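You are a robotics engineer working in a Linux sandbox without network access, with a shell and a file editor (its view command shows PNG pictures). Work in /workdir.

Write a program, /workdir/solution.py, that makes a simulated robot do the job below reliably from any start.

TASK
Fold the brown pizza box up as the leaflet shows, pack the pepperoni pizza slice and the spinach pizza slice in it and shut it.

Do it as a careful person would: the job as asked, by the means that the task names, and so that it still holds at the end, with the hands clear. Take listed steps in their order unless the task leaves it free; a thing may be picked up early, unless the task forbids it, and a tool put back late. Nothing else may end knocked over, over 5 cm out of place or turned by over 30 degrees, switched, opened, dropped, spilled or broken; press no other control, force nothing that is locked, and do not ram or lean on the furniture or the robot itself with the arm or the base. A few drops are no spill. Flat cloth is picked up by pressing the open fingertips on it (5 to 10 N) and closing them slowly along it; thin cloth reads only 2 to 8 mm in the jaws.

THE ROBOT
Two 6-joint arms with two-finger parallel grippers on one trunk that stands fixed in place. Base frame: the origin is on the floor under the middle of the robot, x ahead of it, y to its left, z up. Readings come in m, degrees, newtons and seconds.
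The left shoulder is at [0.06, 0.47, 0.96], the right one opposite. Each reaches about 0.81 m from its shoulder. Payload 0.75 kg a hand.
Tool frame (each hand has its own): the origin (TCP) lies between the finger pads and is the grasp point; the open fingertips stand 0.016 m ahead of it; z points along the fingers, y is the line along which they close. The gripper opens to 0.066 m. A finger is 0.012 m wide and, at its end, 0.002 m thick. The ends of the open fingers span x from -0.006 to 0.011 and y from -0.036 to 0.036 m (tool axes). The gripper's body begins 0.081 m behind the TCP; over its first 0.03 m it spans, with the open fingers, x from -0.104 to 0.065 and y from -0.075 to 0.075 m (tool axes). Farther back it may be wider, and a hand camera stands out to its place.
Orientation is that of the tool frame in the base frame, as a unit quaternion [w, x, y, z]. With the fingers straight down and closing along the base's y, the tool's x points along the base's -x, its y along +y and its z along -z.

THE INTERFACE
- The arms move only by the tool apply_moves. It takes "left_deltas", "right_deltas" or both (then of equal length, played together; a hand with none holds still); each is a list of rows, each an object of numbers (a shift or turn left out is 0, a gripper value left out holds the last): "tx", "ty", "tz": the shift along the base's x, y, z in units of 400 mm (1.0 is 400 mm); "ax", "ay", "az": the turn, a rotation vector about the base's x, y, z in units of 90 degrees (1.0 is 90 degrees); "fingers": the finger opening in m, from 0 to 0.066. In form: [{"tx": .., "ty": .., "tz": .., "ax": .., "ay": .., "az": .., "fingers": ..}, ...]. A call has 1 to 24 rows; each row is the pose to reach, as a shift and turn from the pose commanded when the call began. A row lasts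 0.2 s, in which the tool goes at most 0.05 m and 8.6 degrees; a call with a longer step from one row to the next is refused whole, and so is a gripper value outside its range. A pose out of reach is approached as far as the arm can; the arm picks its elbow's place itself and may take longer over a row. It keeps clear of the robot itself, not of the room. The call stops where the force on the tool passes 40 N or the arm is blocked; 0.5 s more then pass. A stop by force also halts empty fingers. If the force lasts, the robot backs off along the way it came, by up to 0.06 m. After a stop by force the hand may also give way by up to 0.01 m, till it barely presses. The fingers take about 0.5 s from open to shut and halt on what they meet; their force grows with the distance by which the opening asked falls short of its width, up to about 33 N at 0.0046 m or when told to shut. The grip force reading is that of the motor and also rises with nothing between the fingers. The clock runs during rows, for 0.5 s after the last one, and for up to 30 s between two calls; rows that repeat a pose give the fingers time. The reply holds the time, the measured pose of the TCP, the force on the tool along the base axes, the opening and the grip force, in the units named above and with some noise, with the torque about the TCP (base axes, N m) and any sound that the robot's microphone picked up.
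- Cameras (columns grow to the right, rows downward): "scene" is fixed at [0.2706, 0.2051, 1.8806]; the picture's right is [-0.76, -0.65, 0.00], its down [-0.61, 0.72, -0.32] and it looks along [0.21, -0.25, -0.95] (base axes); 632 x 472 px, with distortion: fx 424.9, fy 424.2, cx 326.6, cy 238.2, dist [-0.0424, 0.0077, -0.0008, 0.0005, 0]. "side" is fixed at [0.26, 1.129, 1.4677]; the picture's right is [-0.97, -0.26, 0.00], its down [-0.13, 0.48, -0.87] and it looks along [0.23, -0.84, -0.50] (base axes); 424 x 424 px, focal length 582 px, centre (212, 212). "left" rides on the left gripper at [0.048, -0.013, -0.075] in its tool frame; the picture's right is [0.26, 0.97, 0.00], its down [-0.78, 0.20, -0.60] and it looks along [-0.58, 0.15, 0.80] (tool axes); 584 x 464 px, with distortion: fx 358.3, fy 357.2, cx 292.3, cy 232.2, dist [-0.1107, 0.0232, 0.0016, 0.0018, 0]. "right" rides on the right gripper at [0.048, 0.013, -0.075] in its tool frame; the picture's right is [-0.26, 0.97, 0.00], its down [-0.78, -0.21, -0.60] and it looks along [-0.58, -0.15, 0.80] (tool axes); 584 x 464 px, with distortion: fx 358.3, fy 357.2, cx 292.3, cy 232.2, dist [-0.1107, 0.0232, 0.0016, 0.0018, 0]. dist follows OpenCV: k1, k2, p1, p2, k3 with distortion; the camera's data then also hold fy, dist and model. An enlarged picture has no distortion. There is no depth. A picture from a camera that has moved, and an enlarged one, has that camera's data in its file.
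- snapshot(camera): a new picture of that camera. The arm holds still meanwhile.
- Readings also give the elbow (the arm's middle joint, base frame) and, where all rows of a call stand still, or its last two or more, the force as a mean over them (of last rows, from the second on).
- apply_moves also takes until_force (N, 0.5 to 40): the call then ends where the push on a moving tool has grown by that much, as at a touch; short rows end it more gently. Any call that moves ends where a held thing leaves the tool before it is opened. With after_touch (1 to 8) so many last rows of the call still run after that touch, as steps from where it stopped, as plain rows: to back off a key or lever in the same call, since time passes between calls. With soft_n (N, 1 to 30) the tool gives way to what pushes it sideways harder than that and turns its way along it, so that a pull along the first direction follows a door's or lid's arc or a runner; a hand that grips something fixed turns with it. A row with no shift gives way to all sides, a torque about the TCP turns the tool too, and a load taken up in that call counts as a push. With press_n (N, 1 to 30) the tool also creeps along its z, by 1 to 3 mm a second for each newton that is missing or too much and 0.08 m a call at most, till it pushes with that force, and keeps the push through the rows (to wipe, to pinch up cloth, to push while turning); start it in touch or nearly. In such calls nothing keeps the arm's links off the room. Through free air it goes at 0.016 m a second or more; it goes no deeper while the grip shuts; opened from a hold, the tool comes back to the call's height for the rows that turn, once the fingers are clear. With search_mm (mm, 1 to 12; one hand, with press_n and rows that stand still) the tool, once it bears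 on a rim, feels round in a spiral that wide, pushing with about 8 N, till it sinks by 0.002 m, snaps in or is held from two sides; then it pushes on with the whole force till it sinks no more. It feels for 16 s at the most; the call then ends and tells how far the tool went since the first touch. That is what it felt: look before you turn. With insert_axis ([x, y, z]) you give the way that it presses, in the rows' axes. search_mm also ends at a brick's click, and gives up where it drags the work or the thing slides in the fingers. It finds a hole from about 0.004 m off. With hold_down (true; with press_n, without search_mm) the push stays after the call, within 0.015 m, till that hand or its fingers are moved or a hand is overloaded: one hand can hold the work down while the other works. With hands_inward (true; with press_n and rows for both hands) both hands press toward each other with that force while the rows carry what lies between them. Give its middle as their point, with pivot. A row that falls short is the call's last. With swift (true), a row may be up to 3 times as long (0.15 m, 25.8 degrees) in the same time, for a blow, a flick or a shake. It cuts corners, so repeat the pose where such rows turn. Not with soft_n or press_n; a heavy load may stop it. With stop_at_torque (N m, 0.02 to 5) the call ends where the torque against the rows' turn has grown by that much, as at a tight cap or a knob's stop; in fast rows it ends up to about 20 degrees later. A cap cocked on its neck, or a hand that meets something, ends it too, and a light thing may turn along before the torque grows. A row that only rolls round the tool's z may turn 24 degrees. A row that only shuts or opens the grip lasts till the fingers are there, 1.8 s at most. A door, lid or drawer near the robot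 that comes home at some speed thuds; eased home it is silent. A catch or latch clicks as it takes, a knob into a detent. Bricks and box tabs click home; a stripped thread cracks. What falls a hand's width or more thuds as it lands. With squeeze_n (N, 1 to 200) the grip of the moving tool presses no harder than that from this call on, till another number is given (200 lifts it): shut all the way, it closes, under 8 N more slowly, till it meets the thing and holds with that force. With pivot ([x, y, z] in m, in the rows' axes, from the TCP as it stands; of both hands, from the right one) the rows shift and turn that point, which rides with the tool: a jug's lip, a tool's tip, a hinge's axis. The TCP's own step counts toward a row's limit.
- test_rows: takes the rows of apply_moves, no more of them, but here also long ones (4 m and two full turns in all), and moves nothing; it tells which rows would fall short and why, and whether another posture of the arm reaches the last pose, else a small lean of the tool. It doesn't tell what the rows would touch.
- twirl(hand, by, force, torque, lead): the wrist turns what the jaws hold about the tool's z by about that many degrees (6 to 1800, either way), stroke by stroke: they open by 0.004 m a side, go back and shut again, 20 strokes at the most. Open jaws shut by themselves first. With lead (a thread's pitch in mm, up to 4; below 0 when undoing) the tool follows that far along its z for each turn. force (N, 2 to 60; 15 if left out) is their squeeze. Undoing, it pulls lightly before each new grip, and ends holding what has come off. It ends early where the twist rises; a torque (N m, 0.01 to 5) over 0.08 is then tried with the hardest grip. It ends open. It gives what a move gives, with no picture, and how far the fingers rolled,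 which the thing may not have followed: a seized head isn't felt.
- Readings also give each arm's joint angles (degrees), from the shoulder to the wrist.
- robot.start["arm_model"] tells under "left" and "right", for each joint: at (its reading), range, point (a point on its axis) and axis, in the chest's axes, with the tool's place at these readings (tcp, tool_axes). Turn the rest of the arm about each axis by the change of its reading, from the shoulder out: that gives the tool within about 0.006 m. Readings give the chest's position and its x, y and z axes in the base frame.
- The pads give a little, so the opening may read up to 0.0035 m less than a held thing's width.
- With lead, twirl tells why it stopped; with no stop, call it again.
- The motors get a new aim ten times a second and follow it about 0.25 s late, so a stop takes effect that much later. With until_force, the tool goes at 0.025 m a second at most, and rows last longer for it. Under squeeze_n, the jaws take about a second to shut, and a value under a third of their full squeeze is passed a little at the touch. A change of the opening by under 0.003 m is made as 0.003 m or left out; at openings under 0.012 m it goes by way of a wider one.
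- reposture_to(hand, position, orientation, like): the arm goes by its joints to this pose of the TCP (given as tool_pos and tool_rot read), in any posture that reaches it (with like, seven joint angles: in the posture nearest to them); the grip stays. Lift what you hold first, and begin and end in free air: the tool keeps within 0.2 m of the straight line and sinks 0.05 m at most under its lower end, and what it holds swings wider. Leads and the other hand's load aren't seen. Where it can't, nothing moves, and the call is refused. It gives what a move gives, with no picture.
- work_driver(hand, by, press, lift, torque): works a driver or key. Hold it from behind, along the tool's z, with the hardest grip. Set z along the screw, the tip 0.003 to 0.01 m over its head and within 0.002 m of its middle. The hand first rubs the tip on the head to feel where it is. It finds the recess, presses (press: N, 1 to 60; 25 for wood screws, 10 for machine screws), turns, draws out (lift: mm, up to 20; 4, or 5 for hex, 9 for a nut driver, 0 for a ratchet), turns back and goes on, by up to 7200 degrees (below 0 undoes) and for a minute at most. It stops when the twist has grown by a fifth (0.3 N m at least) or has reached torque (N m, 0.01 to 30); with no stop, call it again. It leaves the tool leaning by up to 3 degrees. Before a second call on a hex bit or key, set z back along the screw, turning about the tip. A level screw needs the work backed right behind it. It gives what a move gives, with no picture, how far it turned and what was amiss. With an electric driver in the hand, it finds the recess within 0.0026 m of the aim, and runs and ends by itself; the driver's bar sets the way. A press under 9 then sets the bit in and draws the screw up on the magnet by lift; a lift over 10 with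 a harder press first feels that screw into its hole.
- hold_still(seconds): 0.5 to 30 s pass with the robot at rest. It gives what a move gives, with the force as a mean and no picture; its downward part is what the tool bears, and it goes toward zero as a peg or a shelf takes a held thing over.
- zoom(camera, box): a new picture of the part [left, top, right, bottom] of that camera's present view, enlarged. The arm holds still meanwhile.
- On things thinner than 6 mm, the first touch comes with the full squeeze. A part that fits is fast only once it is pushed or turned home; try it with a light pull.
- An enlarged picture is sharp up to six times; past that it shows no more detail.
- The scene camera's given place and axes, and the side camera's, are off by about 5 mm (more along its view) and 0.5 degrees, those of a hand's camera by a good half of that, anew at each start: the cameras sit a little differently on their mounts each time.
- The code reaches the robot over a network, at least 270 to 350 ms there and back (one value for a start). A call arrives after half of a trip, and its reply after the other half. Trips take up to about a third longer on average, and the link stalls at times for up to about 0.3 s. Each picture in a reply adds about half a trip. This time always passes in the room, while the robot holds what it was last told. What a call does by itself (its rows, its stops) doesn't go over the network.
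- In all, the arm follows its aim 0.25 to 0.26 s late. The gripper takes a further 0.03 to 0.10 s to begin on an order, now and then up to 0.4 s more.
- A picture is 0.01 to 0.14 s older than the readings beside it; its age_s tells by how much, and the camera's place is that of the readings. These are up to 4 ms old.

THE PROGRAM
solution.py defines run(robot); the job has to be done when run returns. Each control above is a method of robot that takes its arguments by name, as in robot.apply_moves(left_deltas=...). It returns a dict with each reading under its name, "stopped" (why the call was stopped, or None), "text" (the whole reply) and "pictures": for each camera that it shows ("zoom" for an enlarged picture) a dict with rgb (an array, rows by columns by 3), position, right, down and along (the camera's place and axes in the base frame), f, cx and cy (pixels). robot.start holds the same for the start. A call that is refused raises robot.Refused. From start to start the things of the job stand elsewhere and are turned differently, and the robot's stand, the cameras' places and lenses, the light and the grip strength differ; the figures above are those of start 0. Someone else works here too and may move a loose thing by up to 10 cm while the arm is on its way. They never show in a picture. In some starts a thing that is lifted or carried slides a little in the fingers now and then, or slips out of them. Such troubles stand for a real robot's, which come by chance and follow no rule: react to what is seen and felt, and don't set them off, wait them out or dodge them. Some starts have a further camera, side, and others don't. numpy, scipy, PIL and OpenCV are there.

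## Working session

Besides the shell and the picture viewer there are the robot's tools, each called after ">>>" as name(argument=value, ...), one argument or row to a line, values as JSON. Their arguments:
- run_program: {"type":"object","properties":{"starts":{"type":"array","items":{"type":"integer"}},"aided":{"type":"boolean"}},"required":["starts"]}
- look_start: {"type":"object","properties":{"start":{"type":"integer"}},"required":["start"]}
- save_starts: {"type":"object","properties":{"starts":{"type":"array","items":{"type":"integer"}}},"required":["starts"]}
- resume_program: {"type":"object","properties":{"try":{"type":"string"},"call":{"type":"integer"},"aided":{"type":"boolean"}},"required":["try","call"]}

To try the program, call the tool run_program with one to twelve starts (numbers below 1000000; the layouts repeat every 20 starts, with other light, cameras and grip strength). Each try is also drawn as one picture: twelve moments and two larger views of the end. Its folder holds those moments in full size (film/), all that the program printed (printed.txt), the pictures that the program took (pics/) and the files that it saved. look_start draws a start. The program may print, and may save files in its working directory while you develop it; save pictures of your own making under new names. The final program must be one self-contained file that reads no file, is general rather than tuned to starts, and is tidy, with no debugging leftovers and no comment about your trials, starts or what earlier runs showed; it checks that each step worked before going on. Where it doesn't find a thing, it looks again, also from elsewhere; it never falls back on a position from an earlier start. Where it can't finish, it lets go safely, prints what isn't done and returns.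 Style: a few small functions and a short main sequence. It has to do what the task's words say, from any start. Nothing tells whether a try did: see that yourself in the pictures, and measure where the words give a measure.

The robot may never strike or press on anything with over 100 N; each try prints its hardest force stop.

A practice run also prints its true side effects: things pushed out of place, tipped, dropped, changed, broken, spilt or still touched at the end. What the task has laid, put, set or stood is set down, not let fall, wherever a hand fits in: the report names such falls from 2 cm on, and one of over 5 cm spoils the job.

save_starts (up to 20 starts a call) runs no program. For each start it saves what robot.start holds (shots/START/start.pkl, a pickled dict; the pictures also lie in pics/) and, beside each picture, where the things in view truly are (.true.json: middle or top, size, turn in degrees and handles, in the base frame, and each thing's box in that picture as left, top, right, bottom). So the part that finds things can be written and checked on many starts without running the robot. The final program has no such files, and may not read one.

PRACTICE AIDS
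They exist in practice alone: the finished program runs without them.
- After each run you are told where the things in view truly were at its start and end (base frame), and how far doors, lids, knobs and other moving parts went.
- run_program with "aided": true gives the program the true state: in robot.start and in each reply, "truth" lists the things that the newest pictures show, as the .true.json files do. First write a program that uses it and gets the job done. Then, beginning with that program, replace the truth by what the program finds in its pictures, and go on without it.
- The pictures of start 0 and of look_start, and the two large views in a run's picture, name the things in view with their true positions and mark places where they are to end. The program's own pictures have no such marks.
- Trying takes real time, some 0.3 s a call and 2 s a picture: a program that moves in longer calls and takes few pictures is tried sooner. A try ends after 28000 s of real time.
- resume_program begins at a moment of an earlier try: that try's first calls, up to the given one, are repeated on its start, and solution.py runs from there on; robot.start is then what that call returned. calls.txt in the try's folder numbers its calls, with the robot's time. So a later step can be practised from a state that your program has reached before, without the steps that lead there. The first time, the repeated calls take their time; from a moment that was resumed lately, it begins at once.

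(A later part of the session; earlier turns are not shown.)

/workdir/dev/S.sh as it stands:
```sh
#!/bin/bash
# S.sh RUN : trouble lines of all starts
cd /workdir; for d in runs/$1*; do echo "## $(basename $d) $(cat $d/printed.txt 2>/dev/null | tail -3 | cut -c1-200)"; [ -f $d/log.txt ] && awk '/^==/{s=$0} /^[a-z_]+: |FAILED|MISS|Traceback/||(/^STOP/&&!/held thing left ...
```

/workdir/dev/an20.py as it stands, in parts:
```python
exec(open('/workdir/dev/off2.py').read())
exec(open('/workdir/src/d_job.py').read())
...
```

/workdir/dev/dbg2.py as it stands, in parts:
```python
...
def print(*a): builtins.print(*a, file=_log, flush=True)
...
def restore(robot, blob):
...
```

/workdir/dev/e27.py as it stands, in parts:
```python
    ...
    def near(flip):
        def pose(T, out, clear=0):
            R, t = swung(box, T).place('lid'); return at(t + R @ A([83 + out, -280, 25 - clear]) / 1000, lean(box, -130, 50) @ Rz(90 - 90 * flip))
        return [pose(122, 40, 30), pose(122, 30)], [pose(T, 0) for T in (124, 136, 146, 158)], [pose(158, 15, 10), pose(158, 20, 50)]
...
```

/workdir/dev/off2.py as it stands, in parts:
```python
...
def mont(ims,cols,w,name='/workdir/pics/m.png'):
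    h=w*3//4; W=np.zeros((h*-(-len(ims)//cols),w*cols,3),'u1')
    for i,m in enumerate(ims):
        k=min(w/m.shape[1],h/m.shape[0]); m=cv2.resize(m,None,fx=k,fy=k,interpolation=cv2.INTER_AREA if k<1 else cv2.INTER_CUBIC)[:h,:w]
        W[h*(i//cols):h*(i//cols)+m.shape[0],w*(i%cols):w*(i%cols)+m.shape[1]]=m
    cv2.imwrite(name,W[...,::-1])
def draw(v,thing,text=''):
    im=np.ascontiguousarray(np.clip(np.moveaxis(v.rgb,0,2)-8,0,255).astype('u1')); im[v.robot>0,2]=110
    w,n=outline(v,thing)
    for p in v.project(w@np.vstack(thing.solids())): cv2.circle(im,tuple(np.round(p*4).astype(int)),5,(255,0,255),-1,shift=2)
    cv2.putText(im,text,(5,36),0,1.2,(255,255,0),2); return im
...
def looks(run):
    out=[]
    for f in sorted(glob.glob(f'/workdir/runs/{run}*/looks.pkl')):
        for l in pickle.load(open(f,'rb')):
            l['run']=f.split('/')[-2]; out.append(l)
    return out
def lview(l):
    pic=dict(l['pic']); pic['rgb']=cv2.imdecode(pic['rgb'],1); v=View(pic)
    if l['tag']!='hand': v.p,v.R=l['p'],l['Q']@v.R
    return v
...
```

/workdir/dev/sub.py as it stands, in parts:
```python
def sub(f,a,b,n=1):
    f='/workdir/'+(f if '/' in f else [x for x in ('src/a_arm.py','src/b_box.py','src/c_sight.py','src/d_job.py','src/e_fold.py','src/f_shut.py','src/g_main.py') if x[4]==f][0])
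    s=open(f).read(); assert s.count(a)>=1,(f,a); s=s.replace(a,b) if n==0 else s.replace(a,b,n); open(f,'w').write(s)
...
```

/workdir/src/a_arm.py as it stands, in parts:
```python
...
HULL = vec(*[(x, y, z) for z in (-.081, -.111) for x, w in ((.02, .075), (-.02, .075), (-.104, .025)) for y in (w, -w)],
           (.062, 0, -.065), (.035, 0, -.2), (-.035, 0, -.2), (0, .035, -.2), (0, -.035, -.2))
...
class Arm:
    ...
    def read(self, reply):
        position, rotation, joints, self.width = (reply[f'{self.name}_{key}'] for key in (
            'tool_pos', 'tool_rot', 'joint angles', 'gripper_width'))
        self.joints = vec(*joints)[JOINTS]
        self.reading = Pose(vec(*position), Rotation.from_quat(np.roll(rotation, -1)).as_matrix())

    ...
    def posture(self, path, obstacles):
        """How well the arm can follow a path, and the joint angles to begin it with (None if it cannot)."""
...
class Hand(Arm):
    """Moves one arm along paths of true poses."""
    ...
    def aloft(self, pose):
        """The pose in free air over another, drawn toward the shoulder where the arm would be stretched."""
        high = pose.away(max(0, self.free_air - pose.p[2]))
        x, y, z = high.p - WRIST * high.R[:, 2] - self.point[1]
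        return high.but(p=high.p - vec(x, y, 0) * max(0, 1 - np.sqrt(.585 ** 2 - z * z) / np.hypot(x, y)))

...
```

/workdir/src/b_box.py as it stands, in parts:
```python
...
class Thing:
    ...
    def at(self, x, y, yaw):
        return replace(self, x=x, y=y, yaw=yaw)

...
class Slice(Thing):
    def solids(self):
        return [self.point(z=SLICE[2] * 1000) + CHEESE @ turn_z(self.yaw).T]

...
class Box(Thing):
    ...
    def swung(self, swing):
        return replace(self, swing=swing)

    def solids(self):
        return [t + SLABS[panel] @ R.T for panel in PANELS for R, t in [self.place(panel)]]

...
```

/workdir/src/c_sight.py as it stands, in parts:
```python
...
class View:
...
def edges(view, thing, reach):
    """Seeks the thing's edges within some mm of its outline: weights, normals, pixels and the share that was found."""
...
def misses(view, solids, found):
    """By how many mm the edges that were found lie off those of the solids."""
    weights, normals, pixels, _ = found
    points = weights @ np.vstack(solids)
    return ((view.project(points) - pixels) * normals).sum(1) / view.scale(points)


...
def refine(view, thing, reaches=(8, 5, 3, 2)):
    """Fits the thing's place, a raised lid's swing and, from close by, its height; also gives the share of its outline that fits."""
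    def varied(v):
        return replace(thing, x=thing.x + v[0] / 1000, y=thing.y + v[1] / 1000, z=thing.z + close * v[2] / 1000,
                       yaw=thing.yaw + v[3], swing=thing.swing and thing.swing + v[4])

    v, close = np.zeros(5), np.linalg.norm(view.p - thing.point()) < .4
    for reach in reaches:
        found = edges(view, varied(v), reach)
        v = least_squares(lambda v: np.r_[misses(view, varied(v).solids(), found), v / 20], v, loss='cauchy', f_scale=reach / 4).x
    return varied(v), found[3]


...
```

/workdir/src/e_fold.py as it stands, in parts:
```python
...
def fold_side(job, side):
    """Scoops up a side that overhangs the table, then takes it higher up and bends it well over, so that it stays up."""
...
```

>>> run_program(
  starts=[36,37,38,29],
  aided=true,
)

```text
start 36: the program ran to its end; ended at 1237 s after 607 calls; force stops 0; side effects: none; picture: runs/084_start36/film.png
truly, at the start (base frame, m): brown pizza box middle [0.515, 0.257, 0.741], turned 152.0 degrees; pepperoni pizza slice middle [0.454, -0.223, 0.763], turned -106.0 degrees; brown pizza box inside top [0.514, 0.255, 0.743], turned 152.0 degrees; spinach pizza slice middle [0.583, -0.268, 0.763], turned -113.0 degrees; brown pizza box right back ear middle [0.356, 0.206, 0.741], turned to 0.0 degrees (shut 90.0, open 0.0); brown pizza box right lid wing middle [0.308, 0.096, 0.741], turned to 0.0 degrees (shut 90.0, open 0.0); brown pizza box back wall middle [0.458, 0.15, 0.741], turned to -0.0 degrees (shut 90.0, open 0.0); brown pizza box lid middle [0.403, 0.049, 0.741], turned to 0.0 degrees (shut 90.0, open 0.0); brown pizza box right side middle [0.413, 0.312, 0.741], turned to 0.0 degrees (shut 90.0, open 0.0); brown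 pizza box lid flap middle [0.35, -0.049, 0.741], turned to 0.0 degrees (shut 90.0, open 0.0); brown pizza box left lid wing middle [0.494, -0.004, 0.741], turned to 0.0 degrees (shut 90.0, open 0.0); brown pizza box left back ear middle [0.56, 0.096, 0.741], turned to 0.0 degrees (shut 90.0, open 0.0); brown pizza box right front ear middle [0.472, 0.419, 0.741], turned to -0.0 degrees (shut 90.0, open 0.0)
truly, at the end (base frame, m): brown pizza box middle [0.435, 0.031, 0.741], turned 20.0 degrees; pepperoni pizza slice middle [0.438, 0.081, 0.754], turned -70.0 degrees; brown pizza box inside top [0.434, 0.032, 0.743], turned 20.0 degrees; spinach pizza slice middle [0.445, 0.006, 0.754], turned -69.0 degrees
truly, parts that move: brown pizza box right back ear turns from 90 (shut) to 0 (open) degrees: 0 at the start, -13 to 157 on the way, 89.7 at the end; brown pizza box right lid wing turns from 90 (shut) to 0 (open) degrees: 0 at the start, 0 to 113 on the way, 87.7 at the end; brown pizza box back wall turns from 90 (shut) to 0 (open) degrees: -0 at the start, -1.2 to 90.5 on the way, 90.2 at the end; brown pizza box lid turns from 90 (shut) to 0 (open) degrees: 0 at the start, -1.1 to 90.7 on the way, 90.7 at the end; brown pizza box right side turns from 90 (shut) to 0 (open) degrees: 0 at the start, 0 to 140.8 on the way, 89.2 at the end; brown pizza box lid flap turns from 90 (shut) to 0 (open) degrees: 0 at the start, -7.2 to 120 on the way, 89.6 at the end; brown pizza box left lid wing turns from 90 (shut) to 0 (open) degrees: 0 at the start, 0 to 113.3 on the way, 87.7 at the end; brown pizza box left back ear turns from 90 (shut) to 0 (open) degrees: 0 at the start, -13.6 to 155.4 on the way, 89.7 at the end

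start 37: the program ran to its end; ended at 1222 s after 577 calls; force stops 0; side effects: none; picture: runs/084_start37/film.png
truly, at the start (base frame, m): brown pizza box middle [0.48, 0.178, 0.741], turned 169.0 degrees; pepperoni pizza slice middle [0.544, -0.265, 0.763], turned -81.0 degrees; brown pizza box inside top [0.48, 0.176, 0.743], turned 169.0 degrees; spinach pizza slice middle [0.679, -0.251, 0.763], turned -88.0 degrees; brown pizza box right back ear middle [0.343, 0.083, 0.741], turned to 0.0 degrees (shut 90.0, open 0.0); brown pizza box right side middle [0.367, 0.201, 0.741], turned to 0.0 degrees (shut 90.0, open 0.0); brown pizza box back wall middle [0.456, 0.06, 0.741], turned to -0.0 degrees (shut 90.0, open 0.0); brown pizza box right lid wing middle [0.329, -0.036, 0.741], turned to 0.0 degrees (shut 90.0, open 0.0); brown pizza box right front ear middle [0.391, 0.321, 0.741], turned to -0.0 degrees (shut 90.0, open 0.0); brown pizza box lid middle [0.434, -0.054, 0.741], turned to 0.0 degrees (shut 90.0, open 0.0); brown pizza box front wall middle [0.504, 0.296, 0.741], turned to -0.0 degrees (shut 90.0, open 0.0); brown pizza box wall top middle [0.51, 0.323, 0.741], turned to -0.0 degrees (shut 90.0, open 0.0); brown pizza box left back ear middle [0.57, 0.037, 0.741], turned to 0.0 degrees (shut 90.0, open 0.0); brown pizza box left side middle [0.594, 0.155, 0.741], turned to 0.0 degrees (shut 90.0, open 0.0); brown pizza box inner wall middle [0.515, 0.35, 0.741], turned to 0.0 degrees (shut 90.0, open 0.0); brown pizza box left lid wing middle [0.537, -0.078, 0.741], turned to 0.0 degrees (shut 90.0, open 0.0)
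truly, at the end (base frame, m): brown pizza box middle [0.444, 0.03, 0.741], turned 21.0 degrees; pepperoni pizza slice middle [0.437, 0.077, 0.754], turned -68.0 degrees; brown pizza box inside top [0.444, 0.031, 0.743], turned 21.0 degrees; spinach pizza slice middle [0.466, 0.006, 0.754], turned -67.0 degrees
truly, parts that move: brown pizza box right back ear turns from 90 (shut) to 0 (open) degrees: 0 at the start, -13.4 to 157.5 on the way, 90 at the end; brown pizza box right side turns from 90 (shut) to 0 (open) degrees: 0 at the start, 0 to 140.9 on the way, 89.1 at the end; brown pizza box back wall turns from 90 (shut) to 0 (open) degrees: -0 at the start, -0.9 to 90.5 on the way, 90.5 at the end; brown pizza box right lid wing turns from 90 (shut) to 0 (open) degrees: 0 at the start, 0 to 113.3 on the way, 87.7 at the end; brown pizza box right front ear turns from 90 (shut) to 0 (open) degrees: -0 at the start, -13.4 to 159.6 on the way, 89.6 at the end; brown pizza box lid turns from 90 (shut) to 0 (open) degrees: 0 at the start, -1.2 to 89.6 on the way, 89.6 at the end; brown pizza box front wall turns from 90 (shut) to 0 (open) degrees: -0 at the start, -1.9 to 91.2 on the way, 89.4 at the end; brown pizza box wall top turns from 90 (shut) to 0 (open) degrees: -0 at the start, -0.1 to 97.8 on the way, 87.2 at the end

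start 38: the program ran to its end; ended at 1340 s after 630 calls; force stops 0; side effects: none; picture: runs/084_start38/film.png
truly, at the start (base frame, m): brown pizza box middle [0.499, 0.248, 0.741], turned 178.0 degrees; pepperoni pizza slice middle [0.527, -0.322, 0.763], turned -74.0 degrees; brown pizza box inside top [0.499, 0.247, 0.743], turned 178.0 degrees; spinach pizza slice middle [0.659, -0.292, 0.763], turned -81.0 degrees; brown pizza box right back ear middle [0.38, 0.132, 0.741], turned to 0.0 degrees (shut 90.0, open 0.0); brown pizza box right side middle [0.383, 0.252, 0.741], turned to 0.0 degrees (shut 90.0, open 0.0); brown pizza box right lid wing middle [0.386, 0.012, 0.741], turned to 0.0 degrees (shut 90.0, open 0.0); brown pizza box back wall middle [0.495, 0.128, 0.741], turned to -0.0 degrees (shut 90.0, open 0.0); brown pizza box lid middle [0.492, 0.012, 0.741], turned to 0.0 degrees (shut 90.0, open 0.0); brown pizza box right front ear middle [0.387, 0.374, 0.741], turned to -0.0 degrees (shut 90.0, open 0.0); brown pizza box left back ear middle [0.611, 0.125, 0.741], turned to 0.0 degrees (shut 90.0, open 0.0); brown pizza box front wall middle [0.502, 0.369, 0.741], turned to -0.0 degrees (shut 90.0, open 0.0); brown pizza box lid flap middle [0.489, -0.099, 0.741], turned to 0.0 degrees (shut 90.0, open 0.0); brown pizza box left lid wing middle [0.597, 0.006, 0.741], turned to 0.0 degrees (shut 90.0, open 0.0); brown pizza box left side middle [0.614, 0.245, 0.741], turned to 0.0 degrees (shut 90.0, open 0.0); brown pizza box wall top middle [0.503, 0.397, 0.741], turned to -0.0 degrees (shut 90.0, open 0.0)
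truly, at the end (base frame, m): brown pizza box middle [0.42, 0.04, 0.741], turned 18.0 degrees; pepperoni pizza slice middle [0.42, 0.08, 0.754], turned -72.0 degrees; brown pizza box inside top [0.42, 0.042, 0.743], turned 18.0 degrees; spinach pizza slice middle [0.445, 0.013, 0.754], turned -70.0 degrees
truly, parts that move: brown pizza box right back ear turns from 90 (shut) to 0 (open) degrees: 0 at the start, -13.5 to 157.9 on the way, 89.5 at the end; brown pizza box right side turns from 90 (shut) to 0 (open) degrees: 0 at the start, 0 to 141 on the way, 89.4 at the end; brown pizza box right lid wing turns from 90 (shut) to 0 (open) degrees: 0 at the start, 0 to 112.8 on the way, 87.8 at the end; brown pizza box back wall turns from 90 (shut) to 0 (open) degrees: -0 at the start, -1 to 90.5 on the way, 89.4 at the end; brown pizza box lid turns from 90 (shut) to 0 (open) degrees: 0 at the start, -1.2 to 92.6 on the way, 92.6 at the end; brown pizza box right front ear turns from 90 (shut) to 0 (open) degrees: -0 at the start, -13.5 to 158.4 on the way, 89.6 at the end; brown pizza box left back ear turns from 90 (shut) to 0 (open) degrees: 0 at the start, -13 to 155.1 on the way, 89.5 at the end; brown pizza box front wall turns from 90 (shut) to 0 (open) degrees: -0 at the start, -1.3 to 91.4 on the way, 89.4 at the end

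start 29: the program ran to its end; ended at 211 s after 120 calls; force stops 0; side effects: none; picture: runs/084_start29/film.png
truly, at the start (base frame, m): brown pizza box middle [0.478, 0.203, 0.741], turned -174.0 degrees; pepperoni pizza slice middle [0.599, -0.297, 0.763], turned -76.0 degrees; brown pizza box inside top [0.478, 0.201, 0.743], turned -174.0 degrees; spinach pizza slice middle [0.732, -0.271, 0.763], turned -83.0 degrees; brown pizza box right side middle [0.362, 0.191, 0.741], turned to 0.0 degrees (shut 90.0, open 0.0); brown pizza box right back ear middle [0.375, 0.071, 0.741], turned to 0.0 degrees (shut 90.0, open 0.0); brown pizza box right front ear middle [0.35, 0.313, 0.741], turned to -0.0 degrees (shut 90.0, open 0.0); brown pizza box back wall middle [0.49, 0.083, 0.741], turned to -0.0 degrees (shut 90.0, open 0.0); brown pizza box front wall middle [0.465, 0.323, 0.741], turned to -0.0 degrees (shut 90.0, open 0.0); brown pizza box wall top middle [0.462, 0.35, 0.741], turned to -0.0 degrees (shut 90.0, open 0.0); brown pizza box inner wall middle [0.46, 0.377, 0.741], turned to 0.0 degrees (shut 90.0, open 0.0); brown pizza box left side middle [0.593, 0.215, 0.741], turned to 0.0 degrees (shut 90.0, open 0.0); brown pizza box right lid wing middle [0.397, -0.046, 0.741], turned to 0.0 degrees (shut 90.0, open 0.0); brown pizza box left back ear middle [0.605, 0.095, 0.741], turned to 0.0 degrees (shut 90.0, open 0.0); brown pizza box lid middle [0.502, -0.032, 0.741], turned to 0.0 degrees (shut 90.0, open 0.0); brown pizza box left front ear middle [0.58, 0.337, 0.741], turned to -0.0 degrees (shut 90.0, open 0.0)
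truly, at the end (base frame, m): brown pizza box middle [0.427, 0.242, 0.742], turned -178.0 degrees; pepperoni pizza slice middle [0.599, -0.297, 0.763], turned -76.0 degrees; brown pizza box inside top [0.427, 0.241, 0.743], turned -178.0 degrees; spinach pizza slice middle [0.732, -0.271, 0.763], turned -83.0 degrees; brown pizza box inner wall middle [0.421, 0.417, 0.742], turned to 0.0 degrees (shut 90.0, open 0.0); brown pizza box right front ear middle [0.307, 0.361, 0.742], turned to 0.0 degrees (shut 90.0, open 0.0); brown pizza box wall top middle [0.422, 0.39, 0.742], turned to 0.0 degrees (shut 90.0, open 0.0); brown pizza box front wall middle [0.423, 0.363, 0.742], turned to 0.0 degrees (shut 90.0, open 0.0)
truly, parts that move: brown pizza box right side turns from 90 (shut) to 0 (open) degrees: 0 at the start, 0 to 0 on the way, 0 at the end; brown pizza box right back ear turns from 90 (shut) to 0 (open) degrees: 0 at the start, 0 to 0 on the way, 0 at the end; brown pizza box right front ear turns from 90 (shut) to 0 (open) degrees: -0 at the start, -0 to -0 on the way, 0 at the end; brown pizza box back wall turns from 90 (shut) to 0 (open) degrees: -0 at the start, -0 to -0 on the way, -0 at the end; brown pizza box front wall turns from 90 (shut) to 0 (open) degrees: -0 at the start, -0 to -0 on the way, 0 at the end; brown pizza box wall top turns from 90 (shut) to 0 (open) degrees: -0 at the start, -0 to -0 on the way, 0 at the end; brown pizza box inner wall turns from 90 (shut) to 0 (open) degrees: 0 at the start, 0 to 0 on the way, 0 at the end; brown pizza box left side turns from 90 (shut) to 0 (open) degrees: 0 at the start, 0 to 0.1 on the way, 0.1 at the end
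```

```bash
cd /workdir && dev/S.sh 084; echo; cat runs/084_start29/log.txt | cut -c1-220 | tail -60
```

```text
## 084_start29 
== 0 fold_side right
   fold_side: the left hand has no way to [0.29 0.21 0.83]
   [108] MISS:  ([0.427, 0.242], 2, 0) 
   fold_side: the left hand has no way to [0.29 0.21 0.83]
   [111] MISS:  ([0.427, 0.242], 2, 0) 
   fold_side: the left hand has no way to [0.29 0.21 0.83]
   [114] MISS:  ([0.427, 0.242], 2, 0) 
   fold_side: the left hand has no way to [0.29 0.21 0.83]
   [117] MISS:  ([0.427, 0.242], 2, 0) 
   FAILED the left hand has no way to [0.29 0.21 0.83]
## 084_start36 
   [596] home: f=90 l=91 ([0.435, 0.031], -160, 0) l[ 1 -1  1]F[0 1 2]w60 r[ 3 -3  0]F[ -9 -13   4]w55
   [606] end:  ([0.435, 0.031], -160, 0) 
## 084_start37 
   [566] home: f=91 l=90 ([0.444, 0.03], -159, 0) l[1 0 0]F[ 1 -1 -2]w60 r[ 3 -2  1]F[ -8 -10   3]w56
   [576] end:  ([0.444, 0.03], -159, 0) 
## 084_start38 
   [557] home: f=91 l=89 ([0.428, 0.026], -159, 0) l[ 0 -1  0]F[ 1 -1 -1]w60 r[ 2 -2  1]F[-8 -8  5]w55
== 15 shut
   shut: the lid has sprung back
   [567] MISS:  ([0.428, 0.026], -159, 0) 
   [619] home:  ([0.42, 0.04], -162, 0) l[ 0  0 -1]F[ 0 -2 -1]w60 r[ 0 -1 -1]F[-12 -14   1]w55
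   [629] end:  ([0.42, 0.04], -162, 0) 

[5]   look (0.482,0.206,4) 0.98 d=[4.2 3.2] -1.6 
TEXT 8 ["left joints allow a turn about the tool's z of: [170.0, -170.0]"]
[42]   confirm (0.482,0.206,4) 0.98 d=[4.2 3.2] -1.6 
[43] left [ 0.8  0.7  0.   2.2  1.6  3.8 18.4 15.6  0.4 -0.4 -0.4 -0.7  2.7 -0.8  0.2  0.3 -0.1] [0.88 0.89 0.86 0.93 0.82 0.89 0.96 0.91 0.79 0.92]:  ([0.478, 0.203], 6, 0) 
[44]   look (0.482,0.206,4) 0.99 d=[4.2 3.2] -1.6 
TEXT 47 ["right joints allow a turn about the tool's z of: [120.0, -220.0]"]
[81]   confirm (0.482,0.206,4) 0.98 d=[4.2 3.2] -1.6 
[82] right [-1.1  0.7 -0.9 -0.7  3.5  1.1 -2.6 12.7 -2.   0.4  0.  -0.1  0.2 -3.1 -0.  -0.   0. ] [0.95 0.85 0.98 0.97 0.9  0.9  0.98 0.97 0.87 0.91]:  ([0.478, 0.203], 6, 0) 
edge 0.33700000000000013
SAVED s0 at call 82
== 0 fold_side right
[83]   look (0.474,0.192,4) 0.98 d=[ -3.7 -11. ] -1.6 
[87]   confirm (0.474,0.192,4) 0.97 d=[ -3.8 -10.9] -1.6 
[95]   look (0.432,0.232,1) 0.99 d=[ -1.3 -10.3] -1.0 
[99]   confirm (0.432,0.232,1) 0.98 d=[ -1.3 -10.3] -1.1 
[107]   look (0.425,0.232,1) 0.99 d=[-1.6 -9.6] -1.5 
fold_side: the left hand has no way to [0.29 0.21 0.83]
[108] MISS:  ([0.427, 0.242], 2, 0) 
[110]   look (0.425,0.233,1) 0.98 d=[-1.5 -9.4] -1.4 
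fold_side: the left hand has no way to [0.29 0.21 0.83]
[111] MISS:  ([0.427, 0.242], 2, 0) 
[113]   look (0.425,0.233,1) 0.98 d=[-1.5 -9.4] -1.4 
fold_side: the left hand has no way to [0.29 0.21 0.83]
[114] MISS:  ([0.427, 0.242], 2, 0) 
[116]   look (0.425,0.233,1) 0.98 d=[-1.5 -9.4] -1.4 
fold_side: the left hand has no way to [0.29 0.21 0.83]
[117] MISS:  ([0.427, 0.242], 2, 0) 
FAILED the left hand has no way to [0.29 0.21 0.83]
[119] failed:  ([0.427, 0.242], 2, 0) 
```

```bash
cd /workdir && sed -n '/== 15/,$p' runs/084_start38/log.txt | cut -c1-200; cat dev/off2.py; cat dev/mc.py
```

```text
== 15 shut
[495]   look (0.414,0.002,-160) 0.92 d=[-4.1  5.5] 0.7 swing=58/nan
[498]   confirm (0.414,0.001,-160) 0.91 d=[-4.   5.5] 0.8 
[506]   look (0.412,0.033,-159) 0.93 d=[-3.5  6.1] 0.7 swing=58/nan
[509]   confirm (0.412,0.032,-159) 0.93 d=[-3.4  5.5] 0.7 
[514] swung: f=69 l=31 ([0.415, 0.027], -160, 0) l[1 1 1]F[-9  4  2]w0 r[0 0 0]F[-1 -2 20]w60
[519] beside: bw=86 ([0.415, 0.027], -160, 0) l[-1 -1  0]F[-11   6   3]w0 r[-1  0  1]F[ 6 17 -1]w66
[525] clasped [-3.7 -1.4 -0. ]: lw=95 l=55 rw=103 ([0.416, 0.025], -155, 0) l[-3 -2  1]F[-7  7  3]w0 r[3 1 3]F[ 4 11 -1]w66
[527] unclasped: lw=87 rw=87 ([0.412, 0.022], -155, 0) l[1 1 0]F[-15   7   3]w0 r[2 0 3]F[ 6 10 -3]w66
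[535] round: bw=91 l=63 ([0.417, 0.019], -150, 0) l[ 0 -1  0]F[-3  4  3]w60 r[-2  0  0]F[-11  -8   1]w66
[557] home: f=91 l=89 ([0.428, 0.026], -159, 0) l[ 0 -1  0]F[ 1 -1 -1]w60 r[ 2 -2  1]F[-8 -8  5]w55
[565]   look (0.423,0.032,-159) 0.97 d=[-4.9  5.7] 0.4 swing=130/nan
      check -0.0
[566]   look (0.423,0.032,-158) 0.72 d=[-4.8  6. ] 0.5 swing=130/nan
shut: the lid has sprung back
[567] MISS:  ([0.428, 0.026], -159, 0) 
[569]   look (0.423,0.032,-158) 0.73 d=[-4.6  5.6] 0.6 swing=129/nan
[572]   confirm (0.424,0.031,-159) 0.67 d=[-4.   5.1] 0.5 
[580]   look (0.415,0.050,-161) 0.97 d=[-4.8  7. ] 0.7 swing=177/nan
[583]   confirm (0.416,0.049,-161) 0.72 d=[-4.1  5.7] 0.9 
[588] swung: f=87 iw=94 l=93 wt=86 ([0.42, 0.043], -162, 0) l[0 0 1]F[10 -5 -5]w0 r[-1  0  0]F[-6 -5 19]w60
[593] beside:  ([0.42, 0.043], -162, 0) l[0 0 0]F[-12   6   3]w0 r[-1  0  0]F[ 5 15 -1]w66
[599] clasped [-3.8 -1.3 -0. ]:  ([0.42, 0.043], -162, 0) l[-16 -13  -2]F[-13   9   3]w0 r[15 -6  1]F[ 8 12 -4]w66
[601] unclasped:  ([0.42, 0.043], -162, 0) l[1 0 0]F[-15   8   4]w0 r[1 1 1]F[ 8 12 -4]w66
[609] round:  ([0.42, 0.041], -162, 0) l[2 0 0]F[-3  3  2]w60 r[0 0 0]F[-11 -11   0]w66
[619] home:  ([0.42, 0.04], -162, 0) l[ 0  0 -1]F[ 0 -2 -1]w60 r[ 0 -1 -1]F[-12 -14   1]w55
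[627]   look (0.416,0.047,-161) 0.97 d=[-4.5  6.7] 0.9 swing=176/nan
      check 0.0
[628]   look (0.415,0.047,-161) 0.98 d=[-4.7  6.9] 1.1 swing=176/nan
[629] end:  ([0.42, 0.04], -162, 0) 
import os,sys,glob,json,pickle,time
for _f in ('a_arm','b_box','c_sight'): exec(compile(open(f'/workdir/src/{_f}.py').read(),_f,'exec'))
np.set_printoptions(precision=3,suppress=True,linewidth=200)
def load(f):
    f=f[:-4] if f.endswith('.png') else f
    pic=json.load(open(f+'.json')); pic['rgb']=cv2.imread(f+'.png')[...,::-1]; return pic
def mont(ims,cols,w,name='/workdir/pics/m.png'):
    h=w*3//4; W=np.zeros((h*-(-len(ims)//cols),w*cols,3),'u1')
    for i,m in enumerate(ims):
        k=min(w/m.shape[1],h/m.shape[0]); m=cv2.resize(m,None,fx=k,fy=k,interpolation=cv2.INTER_AREA if k<1 else cv2.INTER_CUBIC)[:h,:w]
        W[h*(i//cols):h*(i//cols)+m.shape[0],w*(i%cols):w*(i%cols)+m.shape[1]]=m
    cv2.imwrite(name,W[...,::-1])
def draw(v,thing,text=''):
    im=np.ascontiguousarray(np.clip(np.moveaxis(v.rgb,0,2)-8,0,255).astype('u1')); im[v.robot>0,2]=110
    w,n=outline(v,thing)
    for p in v.project(w@np.vstack(thing.solids())): cv2.circle(im,tuple(np.round(p*4).astype(int)),5,(255,0,255),-1,shift=2)
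    cv2.putText(im,text,(5,36),0,1.2,(255,255,0),2); return im
def things(s): return {t['name']:t for t in json.load(open(f'/workdir/shots/{s}/pics/000_scene.true.json'))['things']}
def looks(run):
    out=[]
    for f in sorted(glob.glob(f'/workdir/runs/{run}*/looks.pkl')):
        for l in pickle.load(open(f,'rb')):
            l['run']=f.split('/')[-2]; out.append(l)
    return out
def lview(l):
    pic=dict(l['pic']); pic['rgb']=cv2.imdecode(pic['rgb'],1); v=View(pic)
    if l['tag']!='hand': v.p,v.R=l['p'],l['Q']@v.R
    return v
def tang(l): return {n:t['now'] for n,t in l['truth'].items() if 'now' in t}
# Monte Carlo of posture scores: python3 dev/mc.py N [step numbers]
import sys,types,pickle,builtins,numpy as np,os,collections
os.chdir('/tmp'); M=types.ModuleType('sol'); sys.modules['sol']=M; G=M.__dict__
for f in sorted(os.listdir('/workdir/src')):
    if f.endswith('.py'): exec(compile(open('/workdir/src/'+f).read(),f,'exec'),G)
globals().update({k:v for k,v in G.items() if not k.startswith('__')})
rng=np.random.default_rng(int(os.environ.get('SEED',0)))
G['mark']=G['seen']=lambda *a,**k: None; G['locate']=lambda v,t,*a:(t,1)
_bring=G['bring']; depth=[0]
def bring(job,x,y,yaw,slack=.012):
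    _bring(job,x,y,yaw,slack); job.box=job.box.at(job.box.x+rng.uniform(-1,1)*min(slack,.008),job.box.y+rng.uniform(-.006,.006),job.box.yaw+rng.uniform(-2.5,2.5))
G['bring']=bring
_drag=G['drag']
def drag(job,to):
    _drag(job,to)
G['drag']=drag
G['in_box']=lambda b,p,c=[0]: (c.__setitem__(0,c[0]+1),c[0]%2==0)[1]
G['find_slice']=lambda job,kind: Slice(rng.uniform(.43,.6)+(kind=='spinach')*.135,rng.uniform(-.33,-.21),rng.uniform(-35,40),BOARD)
S=collections.OrderedDict(); cur=['']; cnt=[0]
def begin(s,ways):
    ps=[s.posture(sum(way,[s.aloft(way[0][0])]),s.body.obstacles) for way in ways]
    i=int(np.argmax([p[0] for p in ps])); sc,q=ps[i]; way=ways[i]; f=sys._getframe(1).f_code.co_name.replace('<dictcomp>','drag'); q5=np.nan
    if q is not None:
        s.q=q; path=sum(way,[s.aloft(way[0][0])]); qq=q; T=[]
        for a,b in zip(path,path[1:]):
            n=a.steps_to(b,.02,4)
            for k in range(n):
                r=s.solve(a.toward(b,(k+1)/n),qq)
                if r is not None: qq=r; T.append(qq)
        T=np.array(T or [q]); q5=abs(T[:,4]).min(); room=np.minimum(T-s.range[:,0],s.range[:,1]-T).min(0)
    else: room=np.zeros(6)
    if sc<float(os.environ.get('LOW',0)) and f!='park':
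        free=[round(s.posture(sum(way,[s.aloft(way[0][0])]),[])[0],1) for way in ways]
        print('LOW',cur[0],f,s.name,[round(float(p[0]),1) for p in ps],'free',list(map(float,free)),f'box {job.box.x:.3f} {job.box.y:.3f} {job.box.yaw:.0f}',way[0][0].p.round(3),s.flaws[:9].round(1),room.round(),q5)
    if os.environ.get('TRACK')==f and q is not None: np.set_printoptions(linewidth=220,suppress=True); print(i,T[::2,1].round().astype(int),T[::2,4].round().astype(int),sep='\n')
    if f!='park': cnt[0]+=f not in('drag','slide','take'); S.setdefault((cur[0],cnt[0],f,sys._getframe(2).f_code.co_name,s.name),[]).append((sc,q5,i,room))
    return way
def move(s,paths,**k):
    for h,p in paths.items(): h.aim=p[-1]; h.width=.002 if not k.get('squeeze')==4 else .046
Hand.begin=begin; Body.move=move; Body.follow=lambda s,p,f: move(s,p); Hand.pinch=lambda s,q: 0
if os.path.exists('/workdir/dev/mcx.py'): exec(open('/workdir/dev/mcx.py').read())
N=int(sys.argv[1]); only=[int(a) for a in sys.argv[2:]]
for n in range(N):
    class R: Refused=KeyError; start=pickle.load(open(f'/workdir/shots/{n%20}/start.pkl','rb'))
    job=Job(R); job.edge=.35+rng.uniform(-.004,.004); job.body.heard='click click'
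    job.confirm=lambda *a:0; job.park=lambda but=0:0; job.through=lambda h:0; job.look=lambda *a,**k:job.box
    def check(folds): job.box=job.box.bent(folds)
    job.check=check
    for h in job.body.hands: h.flaws=rng.normal(size=17)*vec(.7,.5,.5,2.2,1.7,2,5,5,2,.3,.3,0,0,0,0,0,0)
    job.box=Box(rng.uniform(.47,.55),rng.uniform(.14,.26),rng.uniform(-28,6)); depth[0]=0
    for i,(step,*d) in enumerate(STEPS):
        if only and i>max(only): break
        cur[0]=i; cnt[0]=0
        if only and i not in only: Hand.begin=lambda s,ways: ways[0]
        else: Hand.begin=begin
        step(job,*d)
for k,v in S.items():
    sc=np.array([x[0] for x in v]); q5=np.array([x[1] for x in v]); room=np.array([x[3] for x in v]).min(0)
    print(*k,f'score min {sc.min():.1f} med {np.median(sc):.1f} none {np.isinf(sc).sum()} q5 min {np.nanmin(q5):.0f} med {np.nanmedian(q5):.0f}',dict(collections.Counter(x[2] for x in v)),room.round().astype(int))
```

View /workdir/runs/084_start38/film.png

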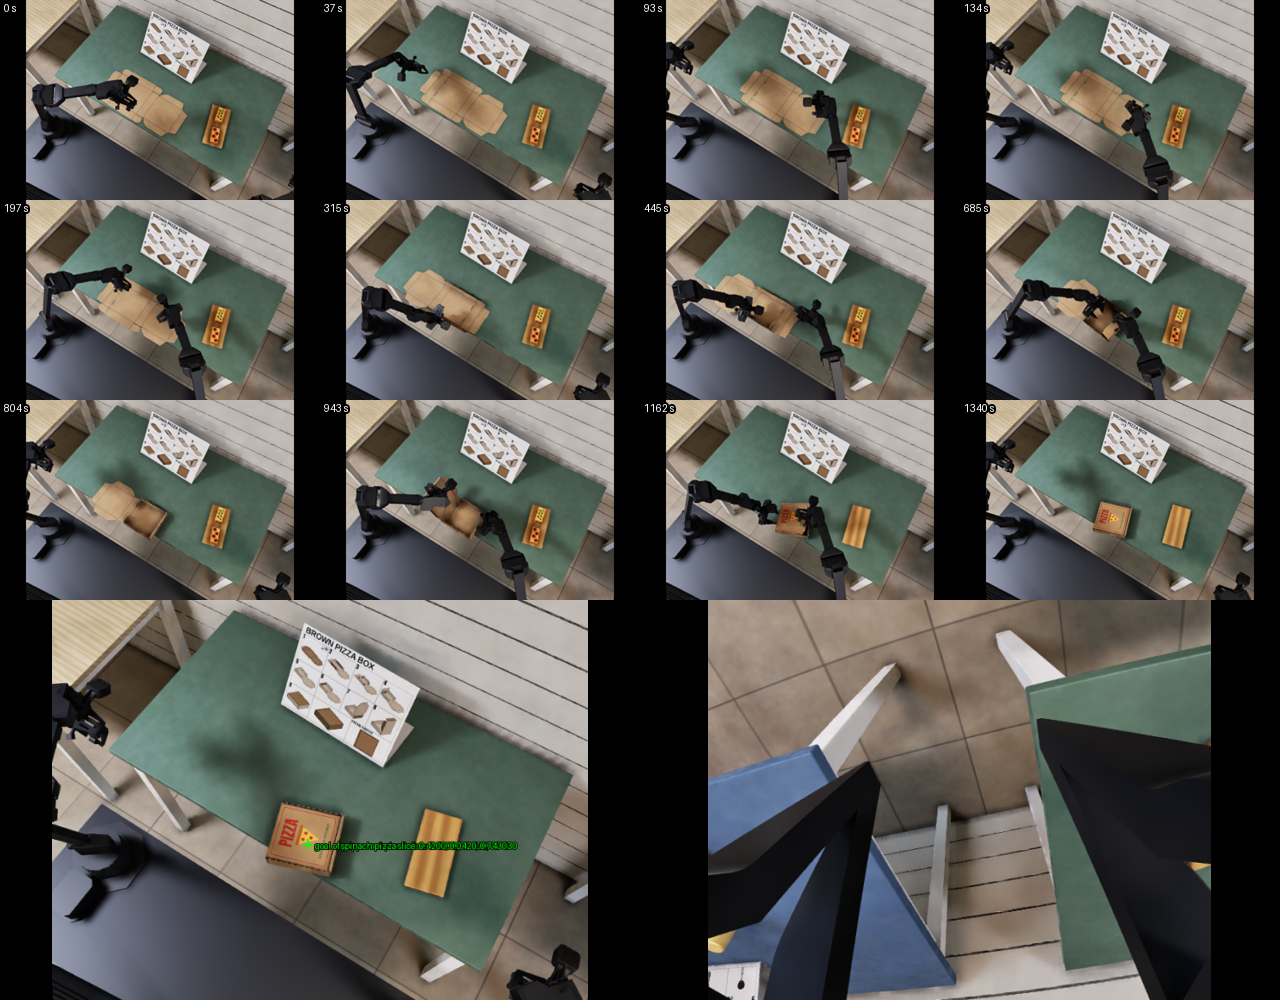

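```bash
cd /workdir && cat > /tmp/a.py <<'E'
exec(open('/workdir/dev/off2.py').read())
L=[l for l in looks('084_start38') if l['n'] in (565,566,569,627)]
ims=[]
for l in L:
    v=lview(l); b=Box(**l['after']); ims.append(draw(v,b,f"{l['n']} {b.swing:.0f} {l['share']:.2f}"))
    print(l['n'],Box(**l['before']).swing,[(s,round(edges(v,b.swung(s),4)[3],2),round(refine(v,b.swung(s))[1],2),round(refine(v,b.swung(s))[0].swing)) for s in (110,120,130,140,150,160,170,175,180)])
    ims.append(draw(v,b.swung(180)))
mont(ims,4,400)
E
python3 /tmp/a.py
```

```text
565 180 [(110, np.float64(0.48), np.float64(0.73), 130), (120, np.float64(0.57), np.float64(0.72), 130), (130, np.float64(0.73), np.float64(0.72), 130), (140, np.float64(0.73), np.float64(0.88), 174), (150, np.float64(0.77), np.float64(0.97), 177), (160, np.float64(0.81), np.float64(0.97), 178), (170, np.float64(0.9), np.float64(0.72), 130), (175, np.float64(0.98), np.float64(0.72), 130), (180, np.float64(0.98), np.float64(0.72), 130)]
566 180 [(110, np.float64(0.49), np.float64(0.72), 130), (120, np.float64(0.52), np.float64(0.71), 130), (130, np.float64(0.74), np.float64(0.72), 130), (140, np.float64(0.74), np.float64(0.85), 172), (150, np.float64(0.77), np.float64(0.94), 176), (160, np.float64(0.82), np.float64(0.97), 178), (170, np.float64(0.9), np.float64(0.97), 130), (175, np.float64(0.98), np.float64(0.73), 130), (180, np.float64(0.98), np.float64(0.72), 130)]
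569 130.2188782281655 [(110, np.float64(0.5), np.float64(0.72), 141), (120, np.float64(0.62), np.float64(0.72), 129), (130, np.float64(0.74), np.float64(0.72), 129), (140, np.float64(0.75), np.float64(0.86), 174), (150, np.float64(0.78), np.float64(0.96), 178), (160, np.float64(0.82), np.float64(0.96), 178), (170, np.float64(0.91), np.float64(0.97), 129), (175, np.float64(0.99), np.float64(0.73), 129), (180, np.float64(0.98), np.float64(0.72), 129)]
627 180 [(110, np.float64(0.5), np.float64(0.73), 130), (120, np.float64(0.54), np.float64(0.73), 130), (130, np.float64(0.75), np.float64(0.72), 130), (140, np.float64(0.74), np.float64(0.87), 174), (150, np.float64(0.78), np.float64(0.96), 176), (160, np.float64(0.82), np.float64(0.96), 176), (170, np.float64(0.92), np.float64(0.97), 176), (175, np.float64(0.99), np.float64(0.97), 176), (180, np.float64(0.98), np.float64(0.72), 130)]
```

View /workdir/pics/m.png

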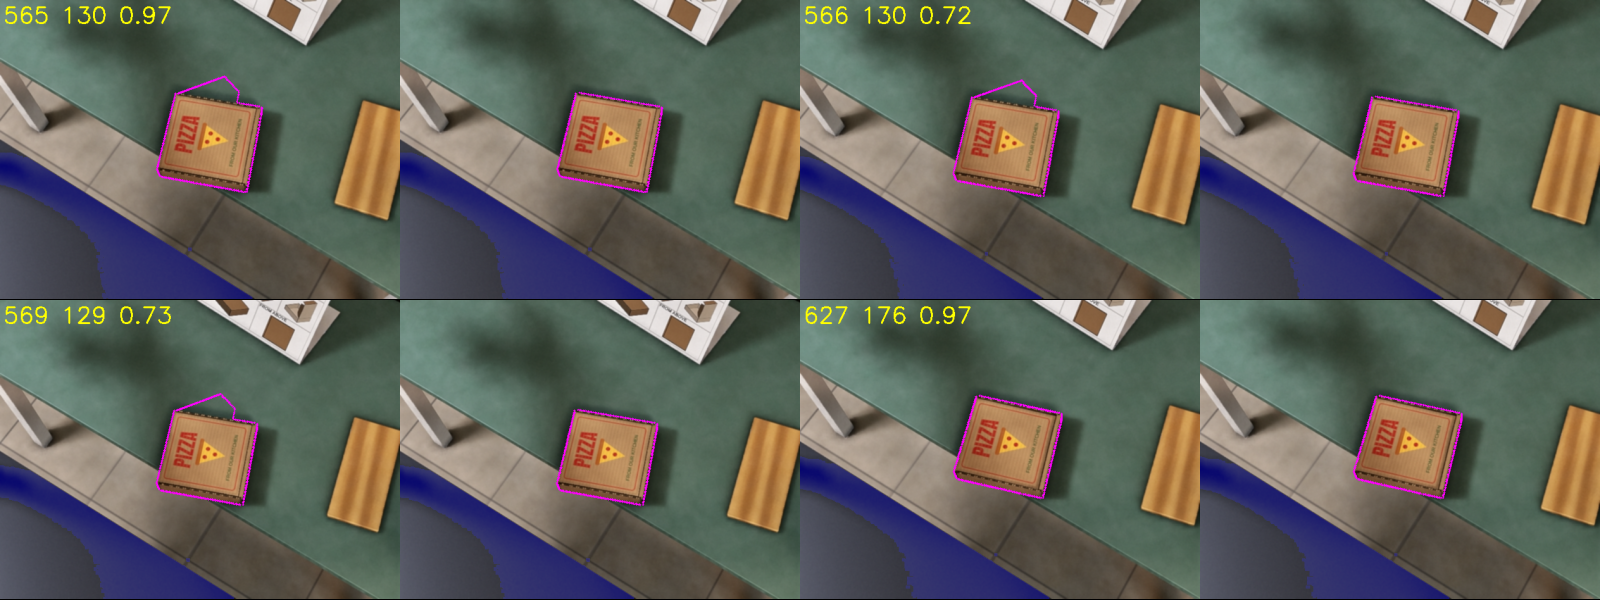

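```bash
cd /workdir && cat dev/sub.py; cat > /tmp/e.py <<'E'
exec(open('/workdir/dev/sub.py').read())
sub('c',"""        v = least_squares(lambda v: np.r_[misses(view, varied(v).solids(), found), v / 20], v, loss='cauchy', f_scale=reach / 4).x
""","""        v = least_squares(lambda v: np.r_[misses(view, varied(v).solids(), found), v / 20], v,
                          bounds=(v - 2 * reach, v + 2 * reach), loss='cauchy', f_scale=reach / 4).x
""")
E
python3 /tmp/e.py; python3 /tmp/a.py | sed 's/np.float64//g'
cat > dev/st.py <<'E'
# offline: load a saved job state.  job=state('084_start29','s0')
import os,sys,glob,pickle,base64,zlib
os.chdir('/tmp')
import types
_M=types.ModuleType('sol'); sys.modules['sol']=_M; G=_M.__dict__
for _f in sorted(glob.glob('/workdir/src/*.py'))+['/workdir/dev/dbg2.py']: exec(compile(open(_f).read(),_f,'exec'),G)
globals().update({k:v for k,v in G.items() if not k.startswith('__') and k!='print'})
def state(run,s):
    class R: Refused=KeyError
    return restore(R,base64.b64encode(zlib.compress(open(glob.glob(f'/workdir/runs/{run}*/{s}.pkl')[0],'rb').read())))
E
cat > /tmp/b.py <<'E'
exec(open('/workdir/dev/st.py').read())
job=state('084_start29','s0')
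G['bring']=lambda *a,**k:0
def begin(s,ways):
    for way in ways:
        path=sum(way,[s.aloft(way[0][0])])
        body=np.vstack([p.p+HULL@p.R.T for p in path]); low=body[body[:,2]<.839]; near=body[body[:,0]<.184]
        print(s.posture(path,s.body.obstacles)[0],s.posture(path,[])[0],low[:,0].min(),near[:,2].min() if len(near) else None)
    raise SystemExit
Hand.begin=begin
job.box=job.box.at(.425,.232,1)
fold_side(job,'right')
E
python3 /tmp/b.py; grep -h "^edge" runs/07[6-9]*/log.txt runs/084*/log.txt | cut -c1-11 | tr '\n' ' '
```

```text
def sub(f,a,b,n=1):
    f='/workdir/'+(f if '/' in f else [x for x in ('src/a_arm.py','src/b_box.py','src/c_sight.py','src/d_job.py','src/e_fold.py','src/f_shut.py','src/g_main.py') if x[4]==f][0])
    s=open(f).read(); assert s.count(a)>=1,(f,a); s=s.replace(a,b) if n==0 else s.replace(a,b,n); open(f,'w').write(s)
def between(f,a,b,new):
    f='/workdir/'+(f if '/' in f else [x for x in ('src/a_arm.py','src/b_box.py','src/c_sight.py','src/d_job.py','src/e_fold.py','src/f_shut.py','src/g_main.py') if x[4]==f][0])
    s=open(f).read(); i=s.index(a); j=s.index(b,i) if b else len(s); open(f,'w').write(s[:i]+new+s[j:])
565 180 [(110, (0.48), (0.73), 130), (120, (0.57), (0.72), 130), (130, (0.73), (0.72), 130), (140, (0.73), (0.86), 174), (150, (0.77), (0.97), 177), (160, (0.81), (0.97), 178), (170, (0.9), (0.88), 175), (175, (0.98), (0.88), 175), (180, (0.98), (0.95), 177)]
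566 180 [(110, (0.49), (0.72), 130), (120, (0.52), (0.71), 130), (130, (0.74), (0.72), 130), (140, (0.74), (0.85), 171), (150, (0.77), (0.94), 176), (160, (0.82), (0.97), 178), (170, (0.9), (0.97), 174), (175, (0.98), (0.88), 175), (180, (0.98), (0.94), 176)]
569 130.2188782281655 [(110, (0.5), (0.72), 129), (120, (0.62), (0.72), 129), (130, (0.74), (0.72), 129), (140, (0.75), (0.84), 173), (150, (0.78), (0.95), 178), (160, (0.82), (0.96), 178), (170, (0.91), (0.97), 174), (175, (0.99), (0.88), 175), (180, (0.98), (0.94), 177)]
627 180 [(110, (0.5), (0.73), 130), (120, (0.54), (0.73), 130), (130, (0.75), (0.72), 130), (140, (0.74), (0.87), 174), (150, (0.78), (0.96), 176), (160, (0.82), (0.96), 176), (170, (0.92), (0.97), 176), (175, (0.99), (0.97), 176), (180, (0.98), (0.96), 176)]
-inf 0.866844078942325 0.18114443004629652 0.7696073992197151
-inf 0.5634227082117618 0.18114443004629652 0.7696073992197151
-inf -inf 0.18114443004629652 0.7696073992197151
-inf -inf 0.18114443004629652 0.7696073992197151
```

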